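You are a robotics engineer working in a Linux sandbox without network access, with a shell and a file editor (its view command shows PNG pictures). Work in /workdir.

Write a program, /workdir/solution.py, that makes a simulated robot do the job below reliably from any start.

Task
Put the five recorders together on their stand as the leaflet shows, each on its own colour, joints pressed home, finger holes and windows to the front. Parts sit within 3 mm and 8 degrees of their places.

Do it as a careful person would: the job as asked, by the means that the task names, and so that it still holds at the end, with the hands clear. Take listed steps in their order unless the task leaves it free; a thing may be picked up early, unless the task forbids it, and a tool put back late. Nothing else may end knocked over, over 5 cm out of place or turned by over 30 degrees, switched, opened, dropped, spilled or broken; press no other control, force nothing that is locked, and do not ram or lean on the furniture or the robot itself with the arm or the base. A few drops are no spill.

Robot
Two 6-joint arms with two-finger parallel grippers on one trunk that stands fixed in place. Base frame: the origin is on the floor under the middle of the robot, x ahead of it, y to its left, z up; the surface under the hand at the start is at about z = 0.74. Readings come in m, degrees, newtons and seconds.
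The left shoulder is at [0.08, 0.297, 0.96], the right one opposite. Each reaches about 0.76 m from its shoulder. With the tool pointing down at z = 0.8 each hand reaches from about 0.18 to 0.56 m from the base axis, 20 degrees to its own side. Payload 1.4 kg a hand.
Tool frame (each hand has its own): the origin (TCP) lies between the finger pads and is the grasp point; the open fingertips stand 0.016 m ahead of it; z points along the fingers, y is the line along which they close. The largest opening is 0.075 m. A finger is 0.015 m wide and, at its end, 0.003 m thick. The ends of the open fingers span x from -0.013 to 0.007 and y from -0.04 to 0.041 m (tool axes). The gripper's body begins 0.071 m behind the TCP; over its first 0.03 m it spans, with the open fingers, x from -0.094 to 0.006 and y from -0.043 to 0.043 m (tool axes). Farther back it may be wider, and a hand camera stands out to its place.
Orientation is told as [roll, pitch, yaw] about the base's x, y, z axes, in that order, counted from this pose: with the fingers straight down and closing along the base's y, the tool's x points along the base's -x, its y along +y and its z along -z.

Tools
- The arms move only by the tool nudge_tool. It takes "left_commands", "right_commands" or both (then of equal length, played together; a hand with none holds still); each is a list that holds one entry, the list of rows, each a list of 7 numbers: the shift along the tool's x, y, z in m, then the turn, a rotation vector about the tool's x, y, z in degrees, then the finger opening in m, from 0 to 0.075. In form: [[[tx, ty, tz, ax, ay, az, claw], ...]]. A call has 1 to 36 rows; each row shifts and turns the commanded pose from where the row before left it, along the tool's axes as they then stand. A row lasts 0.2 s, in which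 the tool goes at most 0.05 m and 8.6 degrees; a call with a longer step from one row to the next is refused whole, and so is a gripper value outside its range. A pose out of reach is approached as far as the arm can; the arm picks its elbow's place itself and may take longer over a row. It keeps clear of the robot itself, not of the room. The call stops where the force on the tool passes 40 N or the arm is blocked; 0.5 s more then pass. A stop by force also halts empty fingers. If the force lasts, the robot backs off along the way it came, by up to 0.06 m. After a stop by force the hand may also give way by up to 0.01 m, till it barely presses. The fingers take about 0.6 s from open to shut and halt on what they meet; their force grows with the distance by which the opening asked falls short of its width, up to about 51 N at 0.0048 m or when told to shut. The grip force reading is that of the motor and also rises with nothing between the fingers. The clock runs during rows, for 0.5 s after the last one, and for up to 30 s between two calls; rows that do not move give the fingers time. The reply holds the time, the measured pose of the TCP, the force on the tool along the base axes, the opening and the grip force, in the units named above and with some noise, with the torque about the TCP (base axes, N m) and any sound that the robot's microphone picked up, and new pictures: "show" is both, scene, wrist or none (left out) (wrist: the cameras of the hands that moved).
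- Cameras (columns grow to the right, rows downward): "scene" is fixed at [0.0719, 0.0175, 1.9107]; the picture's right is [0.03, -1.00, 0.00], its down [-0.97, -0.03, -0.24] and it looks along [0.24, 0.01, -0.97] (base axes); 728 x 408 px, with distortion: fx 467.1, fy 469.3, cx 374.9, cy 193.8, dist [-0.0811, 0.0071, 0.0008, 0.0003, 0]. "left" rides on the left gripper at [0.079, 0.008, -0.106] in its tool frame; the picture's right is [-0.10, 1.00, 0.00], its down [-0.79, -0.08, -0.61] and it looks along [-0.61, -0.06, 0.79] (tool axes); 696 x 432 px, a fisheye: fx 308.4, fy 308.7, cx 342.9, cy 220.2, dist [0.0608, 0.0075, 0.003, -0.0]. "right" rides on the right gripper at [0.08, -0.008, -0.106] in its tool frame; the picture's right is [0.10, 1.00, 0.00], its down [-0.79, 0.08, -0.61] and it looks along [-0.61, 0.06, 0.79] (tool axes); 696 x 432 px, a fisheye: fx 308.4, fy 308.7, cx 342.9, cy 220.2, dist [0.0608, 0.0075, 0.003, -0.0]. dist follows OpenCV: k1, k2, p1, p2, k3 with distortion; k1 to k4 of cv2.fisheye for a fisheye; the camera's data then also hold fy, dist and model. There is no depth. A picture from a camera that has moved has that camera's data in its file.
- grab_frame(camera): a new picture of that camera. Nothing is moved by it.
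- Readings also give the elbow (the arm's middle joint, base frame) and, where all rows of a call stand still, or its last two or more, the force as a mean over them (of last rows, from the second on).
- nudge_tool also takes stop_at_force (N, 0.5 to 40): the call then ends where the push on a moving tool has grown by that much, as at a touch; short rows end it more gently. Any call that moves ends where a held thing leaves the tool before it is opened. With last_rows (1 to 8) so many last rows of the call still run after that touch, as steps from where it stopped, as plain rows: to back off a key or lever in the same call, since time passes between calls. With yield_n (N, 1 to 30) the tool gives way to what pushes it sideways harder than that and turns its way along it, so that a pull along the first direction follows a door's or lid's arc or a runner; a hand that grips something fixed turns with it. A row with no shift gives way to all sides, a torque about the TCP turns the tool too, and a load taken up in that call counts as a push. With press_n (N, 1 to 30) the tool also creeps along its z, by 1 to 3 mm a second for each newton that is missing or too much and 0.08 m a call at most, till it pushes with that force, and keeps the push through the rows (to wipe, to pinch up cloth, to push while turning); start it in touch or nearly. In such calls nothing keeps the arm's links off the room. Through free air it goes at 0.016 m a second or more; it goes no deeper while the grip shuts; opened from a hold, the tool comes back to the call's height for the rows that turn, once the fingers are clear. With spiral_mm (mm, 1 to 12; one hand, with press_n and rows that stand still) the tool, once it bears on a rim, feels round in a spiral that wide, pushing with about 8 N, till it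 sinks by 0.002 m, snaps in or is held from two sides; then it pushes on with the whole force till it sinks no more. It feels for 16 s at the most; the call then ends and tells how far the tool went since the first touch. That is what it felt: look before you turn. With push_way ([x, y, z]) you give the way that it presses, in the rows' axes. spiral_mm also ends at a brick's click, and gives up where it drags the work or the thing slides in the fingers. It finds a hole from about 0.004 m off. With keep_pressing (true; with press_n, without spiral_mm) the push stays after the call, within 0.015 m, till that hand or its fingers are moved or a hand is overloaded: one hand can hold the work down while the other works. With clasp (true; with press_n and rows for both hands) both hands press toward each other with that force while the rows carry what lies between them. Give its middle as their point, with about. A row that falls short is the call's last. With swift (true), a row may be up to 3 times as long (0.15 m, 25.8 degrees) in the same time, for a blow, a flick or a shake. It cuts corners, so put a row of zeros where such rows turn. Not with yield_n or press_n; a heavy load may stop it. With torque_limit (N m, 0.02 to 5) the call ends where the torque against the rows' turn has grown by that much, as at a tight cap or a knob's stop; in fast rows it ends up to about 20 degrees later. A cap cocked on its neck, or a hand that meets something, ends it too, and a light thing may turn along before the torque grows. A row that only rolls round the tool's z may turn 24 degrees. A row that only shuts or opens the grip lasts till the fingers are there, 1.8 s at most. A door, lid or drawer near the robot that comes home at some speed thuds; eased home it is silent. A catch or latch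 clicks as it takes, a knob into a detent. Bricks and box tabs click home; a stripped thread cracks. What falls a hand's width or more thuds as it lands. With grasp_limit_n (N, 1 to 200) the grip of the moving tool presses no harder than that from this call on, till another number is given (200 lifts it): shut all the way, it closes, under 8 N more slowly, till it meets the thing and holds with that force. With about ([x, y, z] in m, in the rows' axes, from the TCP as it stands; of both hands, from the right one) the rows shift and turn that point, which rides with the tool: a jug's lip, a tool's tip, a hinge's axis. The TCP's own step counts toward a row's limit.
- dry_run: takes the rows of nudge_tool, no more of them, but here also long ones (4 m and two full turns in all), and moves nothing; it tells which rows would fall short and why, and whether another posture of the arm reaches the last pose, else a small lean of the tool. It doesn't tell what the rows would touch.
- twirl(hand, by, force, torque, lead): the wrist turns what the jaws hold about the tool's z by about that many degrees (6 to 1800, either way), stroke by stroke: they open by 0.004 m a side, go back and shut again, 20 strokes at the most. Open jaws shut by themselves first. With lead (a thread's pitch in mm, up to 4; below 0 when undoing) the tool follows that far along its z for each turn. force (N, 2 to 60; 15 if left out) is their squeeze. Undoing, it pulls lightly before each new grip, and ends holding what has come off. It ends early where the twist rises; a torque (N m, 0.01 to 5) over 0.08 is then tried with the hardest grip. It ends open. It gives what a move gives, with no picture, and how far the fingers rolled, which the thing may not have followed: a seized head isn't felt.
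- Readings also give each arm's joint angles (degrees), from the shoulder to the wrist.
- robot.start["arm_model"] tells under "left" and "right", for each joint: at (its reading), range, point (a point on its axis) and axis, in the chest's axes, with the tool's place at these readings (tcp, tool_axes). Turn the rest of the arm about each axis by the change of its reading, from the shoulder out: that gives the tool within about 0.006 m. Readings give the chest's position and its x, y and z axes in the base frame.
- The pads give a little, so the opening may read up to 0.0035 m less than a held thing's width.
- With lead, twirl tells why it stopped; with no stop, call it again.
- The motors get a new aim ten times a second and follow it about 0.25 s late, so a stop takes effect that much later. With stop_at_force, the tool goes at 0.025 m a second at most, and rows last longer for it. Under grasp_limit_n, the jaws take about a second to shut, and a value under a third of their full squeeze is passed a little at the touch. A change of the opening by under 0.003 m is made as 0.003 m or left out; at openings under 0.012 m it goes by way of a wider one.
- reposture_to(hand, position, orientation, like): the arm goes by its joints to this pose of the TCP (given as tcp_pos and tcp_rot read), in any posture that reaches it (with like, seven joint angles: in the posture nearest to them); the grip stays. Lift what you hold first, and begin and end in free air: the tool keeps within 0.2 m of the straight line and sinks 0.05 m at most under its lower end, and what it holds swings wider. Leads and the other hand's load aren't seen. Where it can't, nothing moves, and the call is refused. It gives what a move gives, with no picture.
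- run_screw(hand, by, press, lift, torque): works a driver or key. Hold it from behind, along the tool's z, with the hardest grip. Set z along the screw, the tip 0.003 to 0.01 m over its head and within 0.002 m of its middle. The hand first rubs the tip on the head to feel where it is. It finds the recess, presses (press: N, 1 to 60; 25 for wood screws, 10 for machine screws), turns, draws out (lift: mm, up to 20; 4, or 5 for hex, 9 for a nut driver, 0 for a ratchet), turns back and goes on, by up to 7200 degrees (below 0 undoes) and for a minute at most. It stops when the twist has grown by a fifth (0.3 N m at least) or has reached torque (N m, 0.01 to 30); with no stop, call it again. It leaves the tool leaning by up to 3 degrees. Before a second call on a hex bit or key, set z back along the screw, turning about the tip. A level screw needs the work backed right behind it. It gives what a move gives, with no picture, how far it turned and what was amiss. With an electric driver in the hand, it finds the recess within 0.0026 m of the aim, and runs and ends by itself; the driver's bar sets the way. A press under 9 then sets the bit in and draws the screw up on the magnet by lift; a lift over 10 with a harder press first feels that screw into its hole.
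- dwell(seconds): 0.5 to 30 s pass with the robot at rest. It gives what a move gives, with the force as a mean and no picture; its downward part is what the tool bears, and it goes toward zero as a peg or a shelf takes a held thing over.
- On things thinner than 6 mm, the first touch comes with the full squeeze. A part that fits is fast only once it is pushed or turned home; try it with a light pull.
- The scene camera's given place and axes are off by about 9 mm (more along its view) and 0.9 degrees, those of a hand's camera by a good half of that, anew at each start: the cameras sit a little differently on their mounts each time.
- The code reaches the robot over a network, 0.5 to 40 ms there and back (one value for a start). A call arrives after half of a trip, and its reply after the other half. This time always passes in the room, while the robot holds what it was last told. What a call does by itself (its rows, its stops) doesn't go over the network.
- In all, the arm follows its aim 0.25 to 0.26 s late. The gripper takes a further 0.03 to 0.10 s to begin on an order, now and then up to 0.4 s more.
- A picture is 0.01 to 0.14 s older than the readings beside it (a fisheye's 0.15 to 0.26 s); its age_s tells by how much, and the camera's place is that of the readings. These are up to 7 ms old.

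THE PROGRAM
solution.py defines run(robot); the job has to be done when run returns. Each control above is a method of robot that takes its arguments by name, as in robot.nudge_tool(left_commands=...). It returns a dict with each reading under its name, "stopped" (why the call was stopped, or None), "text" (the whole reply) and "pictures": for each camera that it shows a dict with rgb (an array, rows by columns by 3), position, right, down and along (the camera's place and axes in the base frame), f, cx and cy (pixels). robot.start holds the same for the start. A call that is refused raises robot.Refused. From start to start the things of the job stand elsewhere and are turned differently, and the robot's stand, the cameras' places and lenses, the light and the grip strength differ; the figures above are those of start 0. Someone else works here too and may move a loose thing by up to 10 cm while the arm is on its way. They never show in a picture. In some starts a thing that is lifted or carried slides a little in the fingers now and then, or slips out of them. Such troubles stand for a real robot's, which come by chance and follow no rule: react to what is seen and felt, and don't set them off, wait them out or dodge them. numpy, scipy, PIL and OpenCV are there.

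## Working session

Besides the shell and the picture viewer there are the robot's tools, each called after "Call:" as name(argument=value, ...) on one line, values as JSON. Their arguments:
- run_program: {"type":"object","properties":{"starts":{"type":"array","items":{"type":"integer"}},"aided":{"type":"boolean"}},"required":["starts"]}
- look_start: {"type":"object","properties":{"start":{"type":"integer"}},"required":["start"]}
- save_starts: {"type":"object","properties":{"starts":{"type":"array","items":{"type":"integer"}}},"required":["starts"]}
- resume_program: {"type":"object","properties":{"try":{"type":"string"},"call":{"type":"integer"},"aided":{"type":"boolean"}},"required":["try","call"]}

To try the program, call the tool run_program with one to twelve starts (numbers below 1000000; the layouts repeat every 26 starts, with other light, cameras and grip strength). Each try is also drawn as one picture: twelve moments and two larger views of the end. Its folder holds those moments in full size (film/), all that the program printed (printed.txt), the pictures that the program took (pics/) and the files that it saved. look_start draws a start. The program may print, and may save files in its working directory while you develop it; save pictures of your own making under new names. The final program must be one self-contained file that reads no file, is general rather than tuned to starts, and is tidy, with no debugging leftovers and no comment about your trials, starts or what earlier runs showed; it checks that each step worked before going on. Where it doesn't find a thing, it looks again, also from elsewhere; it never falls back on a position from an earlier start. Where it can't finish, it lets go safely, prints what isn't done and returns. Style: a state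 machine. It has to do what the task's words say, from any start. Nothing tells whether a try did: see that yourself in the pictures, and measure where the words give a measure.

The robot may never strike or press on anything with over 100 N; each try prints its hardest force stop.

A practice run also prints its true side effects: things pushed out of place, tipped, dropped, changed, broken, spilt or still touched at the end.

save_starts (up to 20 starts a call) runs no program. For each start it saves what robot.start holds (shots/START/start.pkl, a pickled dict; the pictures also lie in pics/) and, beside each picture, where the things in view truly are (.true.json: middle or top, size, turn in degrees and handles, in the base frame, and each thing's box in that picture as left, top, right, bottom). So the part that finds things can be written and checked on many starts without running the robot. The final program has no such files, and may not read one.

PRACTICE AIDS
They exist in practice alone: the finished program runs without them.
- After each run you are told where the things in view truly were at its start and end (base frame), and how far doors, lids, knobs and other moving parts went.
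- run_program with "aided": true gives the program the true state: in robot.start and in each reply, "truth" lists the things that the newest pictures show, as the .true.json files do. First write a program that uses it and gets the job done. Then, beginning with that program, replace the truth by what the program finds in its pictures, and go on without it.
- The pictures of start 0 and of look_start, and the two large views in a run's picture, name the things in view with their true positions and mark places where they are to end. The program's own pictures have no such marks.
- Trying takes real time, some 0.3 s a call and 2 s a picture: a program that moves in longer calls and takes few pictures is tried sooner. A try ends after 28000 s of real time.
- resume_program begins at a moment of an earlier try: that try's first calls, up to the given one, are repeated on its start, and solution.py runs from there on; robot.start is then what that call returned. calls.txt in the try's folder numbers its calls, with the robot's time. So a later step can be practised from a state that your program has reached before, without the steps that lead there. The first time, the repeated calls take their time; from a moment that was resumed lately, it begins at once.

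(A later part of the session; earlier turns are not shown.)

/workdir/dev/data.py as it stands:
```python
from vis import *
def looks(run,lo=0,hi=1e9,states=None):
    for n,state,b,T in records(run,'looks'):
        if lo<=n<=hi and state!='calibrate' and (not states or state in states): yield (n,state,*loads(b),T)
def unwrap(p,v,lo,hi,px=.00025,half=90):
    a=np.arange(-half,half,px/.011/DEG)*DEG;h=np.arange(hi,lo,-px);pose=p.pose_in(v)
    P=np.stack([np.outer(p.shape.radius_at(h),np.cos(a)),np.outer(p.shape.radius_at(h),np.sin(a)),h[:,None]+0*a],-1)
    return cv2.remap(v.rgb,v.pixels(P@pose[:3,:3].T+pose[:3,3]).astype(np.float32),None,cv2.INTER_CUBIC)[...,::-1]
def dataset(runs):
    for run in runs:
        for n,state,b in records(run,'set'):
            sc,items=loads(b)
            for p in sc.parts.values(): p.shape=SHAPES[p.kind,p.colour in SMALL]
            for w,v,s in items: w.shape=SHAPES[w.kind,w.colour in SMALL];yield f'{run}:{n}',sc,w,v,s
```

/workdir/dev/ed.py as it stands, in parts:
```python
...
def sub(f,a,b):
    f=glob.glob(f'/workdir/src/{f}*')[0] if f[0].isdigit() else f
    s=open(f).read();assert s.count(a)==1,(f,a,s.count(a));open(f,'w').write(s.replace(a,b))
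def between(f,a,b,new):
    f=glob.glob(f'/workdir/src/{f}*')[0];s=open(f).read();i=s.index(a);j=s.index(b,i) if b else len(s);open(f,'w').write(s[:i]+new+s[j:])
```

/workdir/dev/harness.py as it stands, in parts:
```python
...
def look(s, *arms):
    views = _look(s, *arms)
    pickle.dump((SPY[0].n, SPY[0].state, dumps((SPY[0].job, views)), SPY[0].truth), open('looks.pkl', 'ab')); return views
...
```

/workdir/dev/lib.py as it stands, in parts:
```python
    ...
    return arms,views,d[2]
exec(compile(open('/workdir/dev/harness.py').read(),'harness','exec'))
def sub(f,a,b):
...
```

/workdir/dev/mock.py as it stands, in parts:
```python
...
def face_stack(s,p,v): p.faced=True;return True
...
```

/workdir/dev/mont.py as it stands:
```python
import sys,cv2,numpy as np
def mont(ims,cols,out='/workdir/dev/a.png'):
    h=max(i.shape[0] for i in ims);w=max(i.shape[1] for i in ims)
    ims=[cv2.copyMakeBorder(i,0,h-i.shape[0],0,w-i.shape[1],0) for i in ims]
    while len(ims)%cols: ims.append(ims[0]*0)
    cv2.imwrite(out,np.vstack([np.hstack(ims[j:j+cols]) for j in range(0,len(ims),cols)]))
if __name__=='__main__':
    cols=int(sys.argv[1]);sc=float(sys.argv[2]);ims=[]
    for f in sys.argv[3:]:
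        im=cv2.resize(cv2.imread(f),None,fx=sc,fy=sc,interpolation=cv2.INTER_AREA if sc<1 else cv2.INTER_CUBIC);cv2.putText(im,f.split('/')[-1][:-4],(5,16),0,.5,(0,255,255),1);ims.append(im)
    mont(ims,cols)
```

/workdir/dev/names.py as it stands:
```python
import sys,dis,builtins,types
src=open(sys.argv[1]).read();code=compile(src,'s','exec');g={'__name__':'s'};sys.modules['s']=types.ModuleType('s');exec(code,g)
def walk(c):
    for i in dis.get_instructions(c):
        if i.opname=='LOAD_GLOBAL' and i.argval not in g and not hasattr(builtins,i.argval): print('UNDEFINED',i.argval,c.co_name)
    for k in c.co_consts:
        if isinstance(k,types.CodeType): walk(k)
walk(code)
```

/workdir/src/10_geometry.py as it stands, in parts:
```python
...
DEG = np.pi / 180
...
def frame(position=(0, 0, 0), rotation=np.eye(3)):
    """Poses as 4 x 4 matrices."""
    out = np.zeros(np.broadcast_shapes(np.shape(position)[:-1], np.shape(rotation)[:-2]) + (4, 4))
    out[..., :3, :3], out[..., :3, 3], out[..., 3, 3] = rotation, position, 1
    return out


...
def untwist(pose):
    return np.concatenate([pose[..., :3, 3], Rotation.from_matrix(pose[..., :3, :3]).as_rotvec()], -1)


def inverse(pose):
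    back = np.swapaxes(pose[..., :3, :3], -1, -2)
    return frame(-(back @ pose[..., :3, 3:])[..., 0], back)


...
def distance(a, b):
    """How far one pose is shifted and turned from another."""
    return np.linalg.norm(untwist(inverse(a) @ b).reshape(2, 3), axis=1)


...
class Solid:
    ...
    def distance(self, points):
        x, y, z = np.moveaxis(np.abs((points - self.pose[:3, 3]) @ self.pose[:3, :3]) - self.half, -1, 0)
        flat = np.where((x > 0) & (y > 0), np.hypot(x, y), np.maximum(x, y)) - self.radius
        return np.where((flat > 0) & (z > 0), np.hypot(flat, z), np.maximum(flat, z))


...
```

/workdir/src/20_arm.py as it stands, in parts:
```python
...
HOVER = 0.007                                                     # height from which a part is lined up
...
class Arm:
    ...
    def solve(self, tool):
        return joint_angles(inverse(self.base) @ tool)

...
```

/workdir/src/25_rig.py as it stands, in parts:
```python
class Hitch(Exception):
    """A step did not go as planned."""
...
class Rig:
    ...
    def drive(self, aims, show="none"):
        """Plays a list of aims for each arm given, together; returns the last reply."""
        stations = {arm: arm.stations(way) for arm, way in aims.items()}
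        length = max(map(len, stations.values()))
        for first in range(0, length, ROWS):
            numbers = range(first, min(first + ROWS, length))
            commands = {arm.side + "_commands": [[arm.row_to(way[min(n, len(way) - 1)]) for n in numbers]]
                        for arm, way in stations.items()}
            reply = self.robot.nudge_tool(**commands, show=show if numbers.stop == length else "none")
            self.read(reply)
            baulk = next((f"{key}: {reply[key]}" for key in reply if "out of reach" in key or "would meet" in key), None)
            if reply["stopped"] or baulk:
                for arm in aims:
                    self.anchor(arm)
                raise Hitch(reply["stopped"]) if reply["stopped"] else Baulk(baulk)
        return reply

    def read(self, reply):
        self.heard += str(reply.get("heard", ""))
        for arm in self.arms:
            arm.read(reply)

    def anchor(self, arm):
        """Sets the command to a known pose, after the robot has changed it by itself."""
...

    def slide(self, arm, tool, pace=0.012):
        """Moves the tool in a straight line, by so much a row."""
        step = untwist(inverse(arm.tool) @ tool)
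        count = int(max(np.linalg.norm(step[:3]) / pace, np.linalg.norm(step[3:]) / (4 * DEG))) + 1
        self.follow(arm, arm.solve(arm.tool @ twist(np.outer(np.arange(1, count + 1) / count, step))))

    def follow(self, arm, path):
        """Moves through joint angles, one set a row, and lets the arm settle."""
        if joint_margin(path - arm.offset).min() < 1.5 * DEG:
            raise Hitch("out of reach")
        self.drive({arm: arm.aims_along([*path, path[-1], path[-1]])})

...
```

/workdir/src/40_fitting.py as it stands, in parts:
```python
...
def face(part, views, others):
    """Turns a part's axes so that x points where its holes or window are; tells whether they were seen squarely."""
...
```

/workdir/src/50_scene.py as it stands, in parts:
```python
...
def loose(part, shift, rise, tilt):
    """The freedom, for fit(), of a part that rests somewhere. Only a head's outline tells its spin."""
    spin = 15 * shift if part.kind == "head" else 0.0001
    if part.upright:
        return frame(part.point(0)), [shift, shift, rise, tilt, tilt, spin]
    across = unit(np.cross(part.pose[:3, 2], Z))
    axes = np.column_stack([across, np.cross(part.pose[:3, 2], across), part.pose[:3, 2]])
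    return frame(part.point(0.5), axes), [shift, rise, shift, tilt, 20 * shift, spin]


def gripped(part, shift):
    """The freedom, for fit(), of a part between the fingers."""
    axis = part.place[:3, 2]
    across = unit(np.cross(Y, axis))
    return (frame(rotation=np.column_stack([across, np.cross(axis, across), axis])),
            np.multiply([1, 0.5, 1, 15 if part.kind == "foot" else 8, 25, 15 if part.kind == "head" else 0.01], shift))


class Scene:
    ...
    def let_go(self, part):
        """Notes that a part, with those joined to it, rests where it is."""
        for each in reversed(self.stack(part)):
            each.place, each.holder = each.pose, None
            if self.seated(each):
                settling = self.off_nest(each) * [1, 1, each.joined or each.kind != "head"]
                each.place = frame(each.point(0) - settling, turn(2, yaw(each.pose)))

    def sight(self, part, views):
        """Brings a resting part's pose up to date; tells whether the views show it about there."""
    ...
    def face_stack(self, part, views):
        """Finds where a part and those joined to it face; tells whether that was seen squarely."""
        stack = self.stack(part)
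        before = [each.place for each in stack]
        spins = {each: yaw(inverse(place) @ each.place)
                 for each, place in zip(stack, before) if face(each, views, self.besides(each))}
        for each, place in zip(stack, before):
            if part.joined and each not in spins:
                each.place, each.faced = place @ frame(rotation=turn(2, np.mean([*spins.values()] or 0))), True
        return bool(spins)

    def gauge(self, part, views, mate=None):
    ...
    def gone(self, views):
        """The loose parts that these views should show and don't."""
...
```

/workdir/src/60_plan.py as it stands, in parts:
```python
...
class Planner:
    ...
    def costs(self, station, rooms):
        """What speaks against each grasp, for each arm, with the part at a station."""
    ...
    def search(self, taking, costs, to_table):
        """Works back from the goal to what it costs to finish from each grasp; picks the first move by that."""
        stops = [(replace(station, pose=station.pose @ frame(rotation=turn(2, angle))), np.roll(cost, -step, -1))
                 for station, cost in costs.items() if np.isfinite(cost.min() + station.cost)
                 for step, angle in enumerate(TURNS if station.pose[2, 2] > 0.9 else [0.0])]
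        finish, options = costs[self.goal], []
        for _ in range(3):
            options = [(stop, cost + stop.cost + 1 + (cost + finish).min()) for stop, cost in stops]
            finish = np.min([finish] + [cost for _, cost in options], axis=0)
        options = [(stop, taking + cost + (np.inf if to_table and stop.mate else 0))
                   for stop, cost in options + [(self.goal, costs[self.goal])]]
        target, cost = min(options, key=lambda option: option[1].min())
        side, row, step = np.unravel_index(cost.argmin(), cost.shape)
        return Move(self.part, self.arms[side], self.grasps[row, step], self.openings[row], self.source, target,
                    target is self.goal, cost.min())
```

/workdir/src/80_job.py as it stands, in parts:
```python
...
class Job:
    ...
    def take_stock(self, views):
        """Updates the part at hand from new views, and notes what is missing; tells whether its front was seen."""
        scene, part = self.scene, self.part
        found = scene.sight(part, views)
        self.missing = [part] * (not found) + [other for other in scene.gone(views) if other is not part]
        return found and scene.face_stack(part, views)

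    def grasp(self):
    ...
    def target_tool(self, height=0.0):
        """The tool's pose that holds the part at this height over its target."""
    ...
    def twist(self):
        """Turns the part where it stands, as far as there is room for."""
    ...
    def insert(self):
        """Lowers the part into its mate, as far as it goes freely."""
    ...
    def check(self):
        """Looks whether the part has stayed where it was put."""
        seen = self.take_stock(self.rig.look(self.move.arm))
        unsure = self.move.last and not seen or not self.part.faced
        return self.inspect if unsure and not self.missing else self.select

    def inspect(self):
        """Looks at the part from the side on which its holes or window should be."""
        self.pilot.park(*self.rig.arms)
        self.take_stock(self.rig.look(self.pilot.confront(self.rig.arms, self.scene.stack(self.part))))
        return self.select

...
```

```bash
cd /workdir; cat src/80_job.py
```

```text
# ------------------------------------------------------------- state machine

# Poses of the left hand: x, y, z, heading, lean, roll.
TOUR = [(0.5, 0.15, 1.05, 20, 30, -10), (0.4, 0.2, 1.0, 50, 30, -30), (0.3, 0.15, 1.0, 30, 10, -10),
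        (0.2, 0.15, 1.0, 0, 50, -10), (0.45, 0.15, 1.0, 30, 50, 0), (0.2, 0.15, 1.0, -30, 40, 20),
        (0.2, 0.25, 1.0, -50, 30, 20), (0.25, 0.5, 1.0, 0, 10, -30), (0.25, 0.6, 1.0, 0, 50, 20),
        (0.25, 0.6, 1.0, -10, 20, 30), (0.55, 0.55, 1.05, -20, 50, 30), (0.45, 0.6, 1.0, -30, 50, 0),
        (0.5, 0.35, 1.0, -60, 50, 30), (0.45, 0.15, 1.0, -80, 20, 10)]
PATIENCE = 20                                                     # plans and hitches spent on one part


class Job:
    """Each state is a method that returns the next state."""

    def __init__(self, robot):
        self.rig, self.scene = Rig(robot), Scene()
        self.pilot = Pilot(self.rig, self.scene)
        self.views, self.points = [], None
        stages = [("head", self.foresee), ("foot", self.plan), ("head", self.foresee), ("body", self.plan),
                  ("head", self.plan), ("head", self.review), ("foot", self.plan), ("body", self.plan),
                  ("head", self.plan)]
        self.agenda = [(self.scene.of_kind(kind), state) for kind, state in stages]
        self.part, self.move, self.missing = None, None, []
        self.effort, self.shunned = Counter(), defaultdict(list)
        self.reached_in = False                                   # whether the fingers are beside a resting part

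    def run(self, state):
        while state:
            state = self.step(state)

    def step(self, state):
        try:
            return state()
        except (Hitch, self.rig.robot.Refused) as hitch:
            print(f"{state.__name__} ({self.part or 'table'}): {hitch}")
            self.effort[self.part] += 1
            if self.part is None:
                return self.calibrate if self.effort[None] < 3 else self.report
            return self.recover if self.effort[self.part] < 2 * PATIENCE else self.report

    def calibrate(self):
        """Looks at the table from all round, and learns from that how arms and cameras truly stand."""
        arms, self.views = self.rig.arms, []
        tour = np.add(TOUR, np.multiply([0, 0, 0.015, 0, -5, 0], self.effort[None]))
        for arm in arms:
            arm.opening = AJAR
        for stop in range(1, len(tour) + 1):
            self.rig.glide({arm: [arm.posture(*tour[(7 + arm.sign * stop) % len(tour)])] for arm in arms})
            self.views += self.rig.look(*arms)
        self.points = calibrate(arms, self.views)
        for arm in arms:
            balance_colours(arm, self.views)
        return self.survey

    def survey(self):
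        """Finds the things, levels the model on them, and finds them once more."""
        scene, views = self.scene, self.views
        for _ in range(2):
            votes = Votes(views)
            scene.find_leaflet(self.points)
            scene.find_stand(votes, views)
            scene.find(scene.pieces, votes, views)
            motion = scene.slope()
            self.points = carry(motion, self.points)
            for arm in self.rig.arms:
                arm.base = motion @ arm.base
            for view in views:
                view.place(motion @ view.pose)
            for part in scene.known:
                part.place = motion @ part.place
        self.missing = [part for part in scene.pieces if part.place is None]
        if len(self.missing) > 3:
            raise Hitch("too few parts are seen")
        scene.find_supports()
        for part in scene.known:
            face(part, scene.nearest(part, views, 10), scene.besides(part))
        self.views = []
        return self.select

    def select(self):
        """Turns to the next part, in the leaflet's order."""
        scene = self.scene
        if self.missing:
            self.part = self.missing[0]
            return self.locate
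        for parts, state in self.agenda:
            while parts:
                self.part = part = parts[0]
                if part.place is not None and self.effort[part] < PATIENCE and (state != self.plan or scene.due(part)):
                    return state
                parts.pop(0)
        return self.finish

    @property
    def queue(self):
        """The parts that are left in the present stage."""
        return next(parts for parts, _ in self.agenda if parts)

    def foresee(self):
        """Plans to bring a head nearer now if the growing recorders would bar the way to it."""
        scene, part = self.scene, self.part
        to_come = [replace(other, place=scene.due_pose(other)).solid for other in scene.pieces if other is not part]
        planner = Planner(scene, self.rig.arms, part, self.shunned[part], to_come)
        move = planner.costs(planner.source, planner.later_rooms).min() > AWKWARD and planner.plan(to_table=True)
        if move and self.effort[part] < PATIENCE / 3:
            self.move = move
            self.effort[part] += 1
            return self.approach
        self.queue.pop(0)
        return self.select

    def plan(self):
        """Chooses the part's next move; a part that can't be taken yet waits for the others of its kind."""
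        part, queue = self.part, self.queue
        self.effort[part] += 1
        planner = Planner(self.scene, self.rig.arms, part, self.shunned[part])
        move = self.effort[part] <= PATIENCE and planner.plan() or part.holder and planner.plan_to_let_go()
        if move:
            self.move = move
            return self.transport if part.holder else self.approach
        self.effort[part] += PATIENCE // 4
        queue.append(queue.pop(0))
        return self.select

    def approach(self):
        """Brings the open hand close, and makes sure that things are as planned for."""
        part, move, arm = self.part, self.move, self.move.arm
        fault = self.scene.fault(part)
        self.pilot.reach(arm, part.pose @ move.grasp @ frame(-STANDOFF * Z), move.opening)
        self.take_stock(self.rig.look(arm))
        shift, turned = distance(move.source.pose @ move.grasp, part.pose @ move.grasp)
        as_planned = shift < 0.006 and (turned < 8 * DEG or not part.faced) and self.scene.fault(part) == fault
        return self.grasp if as_planned and not self.missing else self.select

    def take_stock(self, views):
        """Updates the part at hand from new views, and notes what is missing; tells whether its front was seen."""
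        scene, part = self.scene, self.part
        found = scene.sight(part, views)
        self.missing = [part] * (not found) + [other for other in scene.gone(views) if other is not part]
        return found and scene.face_stack(part, views)

    def grasp(self):
        part, move, arm = self.part, self.move, self.move.arm
        tool = part.pose @ frame(rotation=turn(2, yaw(inverse(part.pose) @ move.source.pose))) @ move.grasp
        self.reached_in, self.rig.heard = True, ""
        for _ in range(3):
            if distance(arm.tool, tool)[0] > 0.002:
                self.rig.slide(arm, tool)
        if distance(arm.tool, tool)[0] > 0.007:
            raise Hitch("the hand doesn't get there")
        self.rig.jaws(arm, 0.0)
        if arm.width < 2 * part.shape.radius_at(move.grasp[2, 3]) - 0.005:
            raise Hitch("the fingers have missed it")
        for each in self.scene.stack(part):
            each.place, each.holder = inverse(arm.tool) @ each.place, arm
        if self.is_stuck():
            return self.press
        return self.twist if part.upright and distance(move.source.pose, move.target.pose)[0] < 0.012 else self.lift

    def target_tool(self, height=0.0):
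        """The tool's pose that holds the part at this height over its target."""
        part, move = self.part, self.move
        pose = move.target.pose @ frame(rotation=turn(2, yaw(move.grasp @ part.place)))
        if move.target.mate:
            due = self.scene.due_pose(part)
            pose = due if move.last and part.faced else frame(due[:3, 3], pose[:3, :3])
        return frame(height * Z) @ pose @ inverse(part.place)

    def plan_is_stale(self):
        """Whether the part lies in the fingers too differently from what the move was planned for."""
        arm, (shift, turned) = self.move.arm, distance(self.move.grasp, inverse(self.part.place))
        angles = arm.solve(np.array([self.target_tool(), self.target_tool(self.move.target.depth + HEADROOM)]))
        if not self.part.faced:
            turned = np.linalg.norm(self.move.grasp[2, :3] - self.part.place[:3, 2])
        return shift > 0.008 or turned > 14 * DEG or joint_margin(angles - arm.offset).min() < 3 * DEG

    def is_to_be_pressed(self):
        return self.move.last and self.part.kind != "foot" and not self.part.joined

    def is_stuck(self):
        """Whether the part is a head so far down its tenon that it would take the body along if moved."""
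        part, scene = self.part, self.scene
        return (part.kind == "head" and not part.joined and scene.seated(part)
                and scene.off_nest(part)[2] < 0.85 * self.move.target.depth)

    def twist(self):
        """Turns the part where it stands, as far as there is room for."""
        part, move, arm = self.part, self.move, self.move.arm
        angle = wrap(yaw(self.target_tool() @ inverse(arm.tool)))
        tools = about(part.point(0), np.linspace(0, angle, int(abs(angle) / (4 * DEG)) + 2)) @ arm.tool
        room = Room(self.scene, arm, self.rig.other(arm), without=self.scene.stack(part))
        free = [np.isfinite(room.cost(arm.solve(tools @ frame(-back * Z)), move.opening, LEAST_GAP - 0.001, AMPLE))
                for back in (0, STANDOFF)]
        end = max(np.flatnonzero(np.cumprod(free[0]) * free[1]), default=0)
        if end:
            self.rig.follow(arm, arm.solve(np.array([*frame(0.003 * Z) @ tools[:end + 1], frame(-0.001 * Z) @ tools[end]])))
        if end < len(tools) - 1:
            self.shunned[part].append((arm, tools[-1]))
            return self.release
        return self.match if self.is_to_be_pressed() else self.release

    def lift(self):
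        arm = self.move.arm
        self.rig.slide(arm, frame((self.move.source.depth + HEADROOM) * Z) @ arm.tool, 0.008)
        self.scene.gauge(self.part, self.rig.look(arm))
        return self.plan if self.plan_is_stale() else self.transport

    def transport(self):
        target, self.reached_in = self.move.target, False
        self.pilot.reach(self.move.arm, self.target_tool(target.depth + HEADROOM), 0.0)
        self.reached_in = True
        return self.align if target.mate else self.set_down

    def set_down(self):
        """Stands or lays the part on the table, to take it anew."""
        part, arm = self.part, self.move.arm
        if np.isfinite(self.move.cost):
            self.scene.gauge(part, self.rig.look(arm))
            if self.plan_is_stale():
                return self.plan
        self.rig.slide(arm, self.target_tool(HOVER))
        self.rig.follow(arm, [arm.levelled(arm.angles, part.place[:3, 3], part.point(0)[2] - drop)
                              for drop in np.linspace(0, part.bottom - TABLE + 0.002, 4)[1:]])
        return self.release

    def align(self):
        """Lines the part up over its mate, seen by its own hand's camera and from the side by the other."""
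        part, arm, target = self.part, self.move.arm, self.move.target
        mate, mouth = target.mate, target.mate.point(1)
        side = unit(np.cross(Z, carry(arm.tool, arm.mount[:3, 3]) - mouth))
        self.pilot.post([self.rig.other(arm)], mouth + np.outer([-0.04, -0.02, 0, 0.01, 0.02, 0.04], Z), 0.18,
                        lambda ways: 2.5 * np.abs(ways @ side) - ways[:, 2] + 1.5 * np.minimum(ways @ mate.pose[:3, 0], 0.6),
                        [part, mate])
        for _ in range(6):
            self.scene.gauge(part, self.rig.look(*self.rig.arms), mate)
            if self.plan_is_stale():
                return self.plan
            tip, mouth, hover = part.place[:3, 3], mate.point(1), self.target_tool(target.depth + HOVER)
            shift, turned = distance(arm.tool, hover)
            if shift > 0.008 or turned > 2.5 * DEG:
                self.rig.slide(arm, hover)
            elif np.linalg.norm(arm.landing(tip, mouth[2])[0] - mouth) < 0.001:
                return self.insert
            self.rig.trim(arm, tip, mouth)
        raise Hitch("it doesn't come into line")

    def insert(self):
        """Lowers the part into its mate, as far as it goes freely."""
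        part, arm, target = self.part, self.move.arm, self.move.target
        self.rig.follow(arm, [arm.levelled(arm.angles, part.place[:3, 3], target.mate.point(1)[2] - 0.005)])
        if part.kind == "head":
            self.scene.gauge(part, self.rig.look(*self.rig.arms), target.mate)
            if self.scene.off_nest(part)[2] > target.depth - 0.001:
                raise Hitch("it has missed the tenon")
            return self.press
        self.pilot.park(self.rig.other(arm))
        self.rig.slide(arm, self.target_tool(-0.0015 if part.kind == "foot" else 0.001), 0.004)
        if self.scene.off_nest(part)[2] > 0.005:
            raise Hitch("it doesn't slide on")
        return self.match if self.is_to_be_pressed() else self.release

    def match(self):
        """Makes sure that the holes are in line across the joint, before it is pressed."""
        part, arm, mate = self.part, self.move.arm, self.move.target.mate
        self.pilot.confront([self.rig.other(arm)], [mate, part])
        for slack in np.array([2, 3, 4, 6]) * DEG:
            views = self.rig.look(*self.rig.arms)
            for each in (part, mate):
                self.scene.face_stack(each, views)
            if not (part.faced and mate.faced):
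                break
            if abs(wrap(yaw(part.pose) - yaw(mate.pose))) < slack:
                return self.press
            if self.plan_is_stale():
                break
            self.rig.slide(arm, self.target_tool(0.003))
        self.pilot.park(self.rig.other(arm))
        return self.release

    def press(self):
        """Presses harder step by step, holding the part in line, till the joint snaps home."""
        arm, tool, aside = self.move.arm, self.target_tool(), np.zeros(3)
        self.pilot.park(self.rig.other(arm))
        for force in np.arange(6, PRESS + 5, 4):
            drift = (arm.tool - tool)[:3, 3] * [1, 1, 0]
            if "snap" in self.rig.heard or np.linalg.norm(drift) > 0.012:
                break
            aside -= 200 * drift
            self.rig.push(arm, tool, aside - force * Z)
        self.rig.push(arm, tool, np.zeros(3), 8)
        if "snap" not in self.rig.heard:
            self.shunned[self.part].append((arm, tool))
        return self.release

    def release(self):
        part, arm, back_out = self.part, self.move.arm, self.reached_in
        part.joined |= "snap" in self.rig.heard and part.kind != "foot"
        self.scene.let_go(part)
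        self.reached_in = False
        self.rig.jaws(arm, self.move.opening)
        if back_out:
            self.rig.slide(arm, arm.tool @ frame(-STANDOFF * Z))
        return self.check

    def check(self):
        """Looks whether the part has stayed where it was put."""
        seen = self.take_stock(self.rig.look(self.move.arm))
        unsure = self.move.last and not seen or not self.part.faced
        return self.inspect if unsure and not self.missing else self.select

    def inspect(self):
        """Looks at the part from the side on which its holes or window should be."""
        self.pilot.park(*self.rig.arms)
        self.take_stock(self.rig.look(self.pilot.confront(self.rig.arms, self.scene.stack(self.part))))
        return self.select

    def review(self):
        """Goes over the finished recorders once more."""
        self.queue.pop(0)
        return self.inspect if self.scene.seated(self.part) else self.select

    def locate(self):
        """Looks for a missing part: first round where it was, then all over the table."""
        scene, part = self.scene, self.missing.pop(0)
        middles = [np.array([x, y, TABLE]) for x in (0.62, 0.33) for y in (-0.42, 0.42, 0)]
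        haunts, span = [], 1.0
        if part.place is not None:
            middles.insert(0, part.point(0.5) * [1, 1, 0] + TABLE * Z)
            haunts, span = [part.place, scene.due_pose(part)], 0.12
        self.pilot.park(*self.rig.arms)
        self.pilot.unknown = [Solid(frame(middles[0]), (span, span, part.shape.length + BOARD_SIZE[2]))]
        try:
            for middle in middles:
                if scene.retrieve(part, haunts, middle, self.pilot.look_round(middle)):
                    break
        finally:
            self.pilot.unknown = []
        return self.select

    def recover(self):
        """Gets back to a known state after a hitch."""
        scene, part, move = self.scene, self.part, self.move
        if move is None or move.part is not part:
            return self.select
        arm = move.arm
        if not part.holder:
            self.shunned[part].append((arm, move.source.pose @ move.grasp))
            return self.release if self.reached_in else self.select
        if arm.width < part.shape.radius or part.joined or "snap" in self.rig.heard:
            return self.release
        mouth = scene.mate(part).point(1)
        self.shunned[part].append((arm, self.target_tool()))
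        if self.is_stuck():
            return self.release
        if np.linalg.norm((part.point(0) - mouth)[:2]) < 0.02:
            self.rig.slide(arm, frame(max(mouth[2] + HEADROOM - part.bottom, 0) * Z) @ arm.tool, 0.008)
        return self.plan

    def finish(self):
        self.pilot.park(*self.rig.arms)
        return self.report

    def report(self):
        for part in self.scene.pieces:
            if self.scene.fault(part):
                print(f"Not done: the {part} {self.scene.fault(part)}")


def run(robot):
    job = Job(robot)
    job.run(job.calibrate)
```

```bash
cd /workdir; ls dev; cat dev/mk.sh; cat dev/ed.py; cat dev/harness.py 2>/dev/null | head -200
```

```text
a.png
a.txt
arm_exp.py
b.png
b.txt
base0.py
base1.py
base2.py
cal0.py
cal1.py
cal2.py
cal3.py
cal4.py
cal_exp.py
data.py
dense24.pkl
ed.py
exp10.py
exp11.py
exp12.py
exp3.py
exp4.py
exp5.py
exp6.py
exp7.py
exp8.py
exp9.py
harness.py
heads.pkl
id1.py
id2.py
id3.py
jobs
kin0.py
kin1.py
lay.png
lay.py
lead.pkl
lg.sh
lib.py
mk.sh
mkcal0.py
mkcal1.py
mkjobs.py
mkset.py
mock.py
mont.py
names.py
old.py
p1.py
p10.py
p11.py
p12.py
p2.py
p3.py
p4.py
p5.py
p6.py
p7.py
p8.py
p9.py
plot.py
poses.py
q1.py
q10.py
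q11.py
q12.py
q13.py
q2.py
q3.py
q4.py
q5.py
q6.py
q7.py
q8.py
q9.py
r1.py
r2.py
r3.py
r4.py
r5.py
r6.py
r7.py
res.pkl
s1.py
s10.py
s11.py
s2.py
s3.py
s4.py
s5.py
s6.py
s7.py
s8.py
s9.py
sfm.py
sheet.py
sheet0.png
sheet1.png
sheet2.png
simscene.py
sm.py
smoke.py
src_bak1
t5.py
t6.py
t_cal.py
t_cal2.py
t_cal3.py
t_cal4.py
t_face.py
t_face2.py
t_find.py
t_find2.py
t_plan.py
t_prof.py
tri.py
tri2.py
v6.py
view1.py
view2.py
view3.py
view4.py
view5.py
vis.py
# usage: mk.sh 'extra python line(s)'
cd /workdir; cat src/[0-9]*.py dev/harness.py > solution.py; printf '%s\n' "$@" >> solution.py; python dev/names.py solution.py
import glob
def sub(f,a,b):
    f=glob.glob(f'/workdir/src/{f}*')[0] if f[0].isdigit() else f
    s=open(f).read();assert s.count(a)==1,(f,a,s.count(a));open(f,'w').write(s.replace(a,b))
def between(f,a,b,new):
    f=glob.glob(f'/workdir/src/{f}*')[0];s=open(f).read();i=s.index(a);j=s.index(b,i) if b else len(s);open(f,'w').write(s[:i]+new+s[j:])


# ================= development harness =================
import pickle, io, os, time, hashlib, weakref, traceback, sys
np.set_printoptions(suppress=True, linewidth=250, precision=1)
RESUME = None; STOP = lambda job, state: False; PREP = lambda job, state: state
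_ids = {}
class _P(pickle.Pickler):
    def persistent_id(s, o):
        if isinstance(o, type) and globals().get(o.__name__) is o and o.__module__ == __name__: return ('c', o.__name__)
        if isinstance(o, Spy): return ('r', 0)
        if isinstance(o, np.ndarray) and o.size > 200000:
            if id(o) not in _ids or _ids[id(o)][0]() is not o:
                h = hashlib.md5(o.tobytes()).hexdigest(); _ids[id(o)] = (weakref.ref(o), h)
                (np.savez if o.ndim == 3 else np.savez_compressed)(f'/workdir/store/{h}.npz', o)
            return ('a', _ids[id(o)][1])
class _U(pickle.Unpickler):
    def persistent_load(s, p):
        return globals()[p[1]] if p[0] == 'c' else None if p[0] == 'r' else np.load(f'/workdir/store/{p[1]}.npz')['arr_0']
def dumps(o):
    b = io.BytesIO(); _P(b).dump(o); return b.getvalue()
def loads(b): return _U(io.BytesIO(b)).load()
def records(run, name='states'):
    f = open(f'/workdir/runs/{run}/{name}.pkl', 'rb')
    while True:
        try: yield pickle.load(f)
        except Exception: return
def load_state(run, call):
    n, name, b = [r for r in records(run) if r[0] == call or call == r[1] or call is None][0 if call is not None else -1]
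    return n, name, loads(b)
def log(*a):
    if SPY: print(SPY[0].n, *a, file=SPY[0].file, flush=True)
    elif LOUD: print(*a)
SPY = []; LOUD = []
class Spy:
    def __init__(s, robot):
        s.robot, s.n, s.start, s.Refused, s.truth = robot, 0, robot.start, robot.Refused, {}
        s.file = open('log.txt', 'w'); SPY.append(s); s.wait = 0
    def __getattr__(s, name):
        def call(**kw):
            t = time.time()
            try: rep = getattr(s.robot, name)(**kw)
            except s.robot.Refused as e: log('REFUSED', name, str(e)[:200]); raise
            s.n += 1; s.wait += time.time() - t; s.rep = rep
            for t in rep.pop('truth', None) or []: s.truth[t['name'].replace(' recorder', '')] = dict(t, n=s.n)
            odd = [(k[:90], v) for k, v in rep.items() if v is not None and not k.startswith(('left_', 'right_', 'chest', 'text', 'pict', 'clock', 'stops so')) and 'allow' not in k]
            if odd: log('  reply', odd)
            pickle.dump((s.n, name, {k: v for k, v in rep.items() if k not in ('pictures', 'text')}, s.truth, [k for k in kw if 'comm' in k]), open('calls.pkl', 'ab'))
            return rep
        return call
def told(part):
    t = SPY[0].truth.get(str(part))
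    return '' if not t or t['n'] < SPY[0].n else f"[{part.kind} {np.multiply(t['centre'], 1e3).round().astype(int)} y{(t['yaw'] + 90 + 180) % 360 - 180:.0f} t{t['tilt']:.0f}]"
_step, _look = Job.step, Rig.look
def look(s, *arms):
    views = _look(s, *arms)
    pickle.dump((SPY[0].n, SPY[0].state, dumps((SPY[0].job, views)), SPY[0].truth), open('looks.pkl', 'ab')); return views
def step(job, state):
    spy = SPY[0]; spy.state = state.__name__
    pickle.dump((spy.n, state.__name__, dumps(job)), open('states.pkl', 'ab'))
    part = getattr(job, 'part', None)
    log(state.__name__.upper(), part, *([told(part), told(job.scene.mate(part))] if part else []))
    if STOP(job, state.__name__) or os.path.exists('/workdir/STOP'): return None
    return _step(job, state)
def run(robot):
    cv2.setNumThreads(1); Job.step, Rig.look = step, look
    spy = Spy(robot); t = time.time()
    if RESUME:
        spy.n, name, job = load_state(*RESUME); job.rig.robot = spy; state = PREP(job, getattr(job, name))
    else: job = Job(spy); state = PREP(job, job.calibrate)
    spy.job = job
    import builtins; globals()['print'] = lambda *a, **k: builtins.print(*a, **k) if k else log('PRINT', *a)
    try: job.run(state)
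    except Exception: log(traceback.format_exc()); builtins.print(traceback.format_exc()[-150:])
    builtins.print('calls', spy.n, 'real', int(time.time() - t), 'wait', int(spy.wait), 'cpu', int(time.process_time()))
def mm(v): return (np.asarray(v) * 1e3).round(1)
def tell(m):
    p = m.part; g = m.grasp; lean = np.degrees(np.arctan2(-g[2, 0], -g[2, 2])); sk = np.degrees(np.arcsin(g[2, 1])); ro = np.degrees(np.arcsin((p.pose @ g)[2, 1]))
    return m.arm.side[0].upper() + f'{lean:.0f}/{g[2,3]/p.shape.length:.2f}' + (f'(sk{sk:.0f},ro{ro:.0f},sh{np.hypot(*g[:2,3])*1e3:.0f})' if abs(sk) > 5 or abs(ro) > 8 else '') + ('!' if m.last else 's' if m.target.mate else 't' if m.target.pose[2, 2] > .9 else 'l') + f' c{m.cost:.1f}'
def hook(owner, name, after):
    f = getattr(owner, name) if owner else globals()[name]
    def g(*a, **k):
        t = time.process_time(); r = f(*a, **k); after(r, time.process_time() - t, *a); return r
    setattr(owner, name, g) if owner else globals().update({name: g})
hook(Planner, 'plan', lambda r, t, *a: log('  plan', r and tell(r), f'{t:.1f}s'))
hook(Room, 'route', lambda r, t, *a: (not r or t > 1) and log('  route', r and len(r), f'{t:.1f}s'))
hook(Rig, 'jaws', lambda r, t, s, arm, w: w or log('  width', mm(arm.width)))
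hook(Rig, 'trim', lambda r, t, s, arm, tip, goal: log('  trim', mm(arm.landing(tip, goal[2])[0] - goal)[:2], 'h', mm(carry(arm.tool, tip)[2] - goal[2])))
hook(Rig, 'push', lambda r, t, s, arm, tool, F, *a: log('  push', F, 'drift', mm((arm.tool - tool)[:3, 3]), told(SPY[0].job.part), told(SPY[0].job.move.target.mate)))
_fit, _face = fit, face
def fit(slacks, views, others=(), reach=0.004):
    who = sys._getframe(1).f_code.co_name; old = [p.pose for p in slacks]; r = _fit(slacks, views, others, reach)
    if who in ('sight', 'gauge') or who == 'gone' and r[0] < .35:
        log('  ' + who, *[f'{p if who == "gone" else p.kind} {s:.2f} d{mm(p.point(0) - o[:3, 3])} r{distance(p.pose, o)[1] / DEG:.1f}' for p, s, o in zip(slacks, r, old)])
    return r
def face(part, views, others):
    old = part.pose; r = _face(part, views, others)
    if part.kind != 'seat' and sys._getframe(1).f_code.co_name != 'survey': log('  face', part.kind, 'seen' if r else 'kept' if part.faced else 'guess', f'{yaw(inverse(old) @ part.pose) / DEG:+.0f} ->{wrap(yaw(part.pose) - np.pi) / DEG:.1f}', SPY and told(part))
    return r
View.__getattr__ = lambda s, k: s.__dict__.setdefault(k, np.percentile(cv2.blur(s.rgb, (5, 5))[::4, ::4], 3, axis=(0, 1))) if k == 'black' else object.__getattribute__(s, k)
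def by_colour(*colours):
    def prep(job, state):
        job.agenda = [([job.scene.parts[c, k]], job.plan) for c in colours for k in KINDS[1:]]; return state
    return prep
```

```bash
cd /workdir/dev; cp -r ../src src_bak2; cat > /tmp/e1.py <<'EOF'
import sys; sys.path.insert(0,'/workdir/dev')
from ed import *
sub('25','''                for arm in aims:
                    self.anchor(arm)''','''                for arm in self.arms:
                    self.anchor(arm)''')
between('25','    def slide(self','    def follow(self','''    def slide(self, arm, tool, pace=0.012, urge=0.0):
        """Moves the tool in a straight line, by so much a row and easing out; returns what the joints fall short by."""
        step = untwist(inverse(arm.tool) @ tool)
        count = int(max(np.linalg.norm(step[:3]) / pace, np.linalg.norm(step[3:]) / (4 * DEG))) + 2
        ticks = np.cumsum(np.minimum(np.arange(count, 0, -1), 3))
        path = arm.solve(arm.tool @ twist(np.outer(ticks / ticks[-1], step)))
        self.follow(arm, path + urge)
        return path[-1] - arm.angles

    def close_in(self, arm, tool):
        """Advances the fingers to a pose in stages, each making up for what the joints have fallen short by."""
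        urge = np.zeros(6)
        for back in (0.024, 0, 0, 0):
            if distance(arm.tool, tool)[0] > 0.002:
                short = self.slide(arm, tool @ frame(-back * Z), 0.008, urge)
                urge += np.clip(short - np.clip(short / 2, -0.15 * DEG, 0.15 * DEG), -0.7 * DEG, 0.7 * DEG)
        if distance(arm.tool, tool)[0] > 0.007:
            raise Hitch("the hand doesn't get there")

''')
sub('80','''        for _ in range(3):
            if distance(arm.tool, tool)[0] > 0.002:
                self.rig.slide(arm, tool)
        if distance(arm.tool, tool)[0] > 0.007:
            raise Hitch("the hand doesn't get there")
''','''        self.rig.close_in(arm, tool)
''')
sub('80','''            each.place, each.holder = inverse(arm.tool) @ each.place, arm
''','''            each.place, each.holder, each.sure = inverse(arm.tool) @ each.place, arm, each.sure and each.upright
''')
sub('80','''                self.rig.slide(arm, hover)''','''                self.rig.slide(arm, hover, 0.005)''')
sub('80','''        self.rig.slide(arm, self.target_tool(HOVER))''','''        self.rig.slide(arm, self.target_tool(HOVER), 0.005)''')
between('80','    def check(self','    def inspect(self','''    def check(self):
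        """Looks whether the part has stayed where it was put."""
        part = self.part
        self.take_stock(self.rig.look(self.move.arm))
        matters = self.move.last or not part.faced or part.kind == "head" and part.upright
        return self.inspect if matters and not part.sure and not self.missing else self.select

''')
between('80','    def take_stock(self','    def grasp(self','''    def take_stock(self, views):
        """Updates the part at hand from new views, and notes what is missing."""
        scene, part = self.scene, self.part
        found = scene.sight(part, views)
        self.missing = [part] * (not found) + [other for other in scene.gone(views) if other is not part]
        if found:
            scene.face_stack(part, views)

''')
sub('50','''    spin = 15 * shift if part.kind == "head" else 0.0001
''','''    spin = 15 * shift if part.kind == "head" and not part.sure else 0.0001
''')
sub('50','''    return (frame(rotation=np.column_stack([across, np.cross(axis, across), axis])),
            np.multiply([1, 0.5, 1, 15 if part.kind == "foot" else 8, 25, 15 if part.kind == "head" else 0.01], shift))''','''    spin = 15 if part.kind == "head" and not part.sure else 0.01
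    return (frame(rotation=np.column_stack([across, np.cross(axis, across), axis])),
            np.multiply([1, 0.5, 1, 15 if part.kind == "foot" else 8, 25, spin], shift))''')
sub('50','''            each.place, each.holder = each.pose, None
''','''            each.place, each.holder, each.sure = each.pose, None, False
''')
sub('50','''        """Finds where a part and those joined to it face; tells whether that was seen squarely."""''','''        """Finds where a part and those joined to it face."""''')
sub('50','''        return bool(spins)
''','')
sub('60','''        options = [(stop, taking + cost + (np.inf if to_table and stop.mate else 0))
                   for stop, cost in options + [(self.goal, costs[self.goal])]]''','''        rolling = 1.5 * (self.part.kind == "head" and not self.part.upright)      # a lying head may roll as it is taken
        options = [(stop, taking + cost + (np.inf if to_table and stop.mate else 0))
                   for stop, cost in options + [(self.goal, costs[self.goal] + rolling)]]''')
EOF
python /tmp/e1.py; cat mock.py; cat smoke.py; cat lib.py; ls jobs
```

```text
# offline state-machine test with ideal perception: python mock.py [-v] layouts...
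from lib import *
import lib
class Bot:
    class Refused(Exception): pass
def drive(s,aims,show='none'):
    N[0]+=1
    for a,w in aims.items():
        for aim in a.stations(w):
            a.row_to(aim);a.reading=np.clip(a.reading,aim-a.lead(aim,1),aim-a.lead(aim,-1))
        a.width=a.opening or .026
def push(s,arm,tool,force,rows=3):
    if joint_margin(arm.aim_to_push(arm.solve(tool),force))<0: raise Hitch("can't push")
    if force[2]<-25: s.heard+='snap'
def face_stack(s,p,v): p.faced=True;return True
Rig.drive=drive;Rig.look=lambda s,*a:[];Rig.push=push;Rig.trim=lambda s,arm,tip,goal:s.slide(arm,frame(goal-arm.landing(tip,goal[2])[0])@arm.tool)
Scene.sight=lambda *a:True;Scene.gauge=lambda *a,**k:None;Scene.gone=lambda *a:[];Scene.face_stack=face_stack
lib.print=lambda *a:OUT.append('{'+str(a[0])+'}');import builtins
V='-v' in sys.argv
def load(i):
    arms,sc=loads(open(f'jobs/{i}.pkl','rb').read());b=Bot();b.start=start(i);job=Job(b)
    for a,o in zip(job.rig.arms,arms):
        a.__dict__.update(o.__dict__);a.reading=a.aim=a.posture(*PARK)-a.offset;a.command=chain(a.aim)[2];a.adrift=False;a.extra_lead*=0
    for k,p in sc.parts.items(): job.scene.parts[k].place=p.place;job.scene.parts[k].faced=True
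    job.scene.fixtures.update({k:sc.fixtures[k] for k in('leaflet','stand')});job.scene.find_supports();return job
def log(*a):
    if a[0]=='  plan': MOVES.setdefault(str(job.part),[]).append(str(a[1]).split()[0]+('' if str(job.part) in MOVES else '('+str(a[1]).split()[-1]+')'))
    if a[0]=='  route' and not a[1]: OUT.append(f'noroute({job.part})')
lib.log=log
if __name__=='__main__':
  for i in [int(x) for x in sys.argv[1:] if x.isdigit()]:
    OUT,MOVES,N=[],{},[0];job=load(i);t=time.time();job.run(job.select)
    builtins.print(i,'moves',sum(map(len,MOVES.values())),'calls',N[0],'t%.0f'%(time.time()-t),*[k[:2]+k.split()[1][0]+':'+''.join(v) for k,v in MOVES.items() if V or len(v)>2],*OUT[:8],flush=True)
from data import *
n,name,job=load_state('026_start3','survey');job.survey();print('survey missing',[str(p) for p in job.missing],'unfaced',[str(p) for p in job.scene.pieces if not p.faced])
for n,state,job,views,T in looks('025_start5',30,140):
    p=job.part
    if p.holder: job.scene.gauge(p,views,job.move.target.mate if len(views)>1 else None)
    else: job.take_stock(views)
print('smoke ok')
import glob,pickle,sys,time,os
for f in sorted(glob.glob('/workdir/src/[0-9]*.py')): exec(compile(open(f).read(),f,'exec'))
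from mont import mont
from lay import truth
np.set_printoptions(suppress=True,linewidth=220,precision=2)
def start(i): return pickle.load(open(f'/workdir/shots/{i}/start.pkl','rb'))
TOURS={int(d.split('start')[-1]):d for d in sorted(glob.glob('/workdir/runs/01[45]_start*'))}
def tour(i):
    V,st=pickle.load(open(TOURS[i]+'/tour.pkl','rb'));arms=[Arm(k,st) for k in('left','right')];views=[]
    for rgb,side,states in V:
        v=View.__new__(View);v.rgb=rgb;v.arm=arms[side=='right'];v.states=dict(zip(arms,states));v.place();views.append(v)
    return arms,views
def caltour(i):
    arms,views=tour(i);d=pickle.load(open(TOURS[i]+'/cal.pkl','rb'))
    for a,x in zip(arms,d[0]): a.__dict__.update(x)
    for v,p in zip(views,d[1]): v.place(p)
    return arms,views,d[2]
exec(compile(open('/workdir/dev/harness.py').read(),'harness','exec'))
def sub(f,a,b):
    s=open(f).read();assert s.count(a)==1,(f,a,s.count(a));open(f,'w').write(s.replace(a,b))
0.pkl
1.pkl
10.pkl
11.pkl
12.pkl
13.pkl
18.pkl
2.pkl
20.pkl
21.pkl
22.pkl
24.pkl
3.pkl
4.pkl
5.pkl
6.pkl
7.pkl
9.pkl
```

```bash
cd /workdir/dev; sed -i 's/def face_stack(s,p,v): p.faced=True;return True/def face_stack(s,p,v): p.faced=p.sure=True/' mock.py; (python mock.py 0 1 2 3 4 5 6 7 9 > /tmp/m1.txt 2>&1 &  python mock.py 10 11 12 13 18 20 21 22 24 > /tmp/m2.txt 2>&1; wait); cat /tmp/m1.txt /tmp/m2.txt | cut -c1-330
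```

```text
0 moves 24 calls 318 t28 reh:L-90/0.38lL-90/0.38lL55/0.56tL30/0.38!
1 moves 25 calls 327 t35 reh:L90/0.27lR-45/0.38tL30/0.38! grh:L-90/0.55lL-90/0.55lL55/0.56tR65/0.72!
2 moves 22 calls 301 t26 crh:L90/0.55lL55/0.40tL40/0.55! grh:R110/0.36lR55/0.58tR35/0.38!
3 moves 21 calls 292 t31 reh:R90/0.27lR60/0.55tL30/0.38!
4 moves 22 calls 300 t26 blh:L125/0.25lL55/0.35tR45/0.55!
5 moves 25 calls 332 t29 reh:L100/0.37lL55/0.58tL30/0.55! crh:L100/0.38lL55/0.55tL35/0.55! brh:L90/0.38lL55/0.39tL45/0.55! blh:L90/0.55lL55/0.39tL55/0.72!
6 moves 25 calls 325 t32 grh:NoneL135/0.06(sk-15,ro9,sh7)lR-90/0.38lR55/0.58tR40/0.72! brh:L130/0.54lL55/0.55tR45/0.38! blh:L130/0.54lL55/0.39tR45/0.38!
7 moves 22 calls 303 t27 reh:L110/0.53lL55/0.56tL30/0.38! crh:R-90/0.27lR55/0.73tL40/0.55!
9 moves 23 calls 308 t25 brh:L100/0.38lL55/0.40tL40/0.72! reh:L-90/0.72lL55/0.56tL30/0.38! blh:L-120/0.26lL55/0.39tL50/0.72!
10 moves 24 calls 317 t31 reh:L-120/0.35lL55/0.74tL30/0.38! blh:L90/0.55lL55/0.39tL50/0.55!
11 moves 22 calls 304 t28 reh:L90/0.55lL-90/0.38lL55/0.58tL30/0.38!
12 moves 22 calls 302 t24 brh:R-90/0.55lR55/0.73tR40/0.55! grh:L-90/0.55lL55/0.75tL55/0.55!
13 moves 21 calls 294 t26 crh:L90/0.55lL55/0.40tL30/0.55!
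18 moves 20 calls 283 t26 grh:R-100/0.54lL65/0.74tR55/0.55!
20 moves 24 calls 316 t25 brh:L-90/0.55lR65/0.56tL50/0.55!
21 moves 23 calls 313 t26 crh:L-100/0.72lL55/0.39tL30/0.55! blh:L90/0.27lL90/0.38lL60/0.54tL45/0.72!
22 moves 25 calls 329 t29 reh:L-90/0.38lL55/0.58tL30/0.38! crh:L-110/0.54lL55/0.56tL30/0.55! blh:L90/0.38lL55/0.55tL50/0.55!
24 moves 24 calls 322 t28 reh:L100/0.37lL90/0.27lL-90/0.38lL55/0.58tL30/0.38!
```

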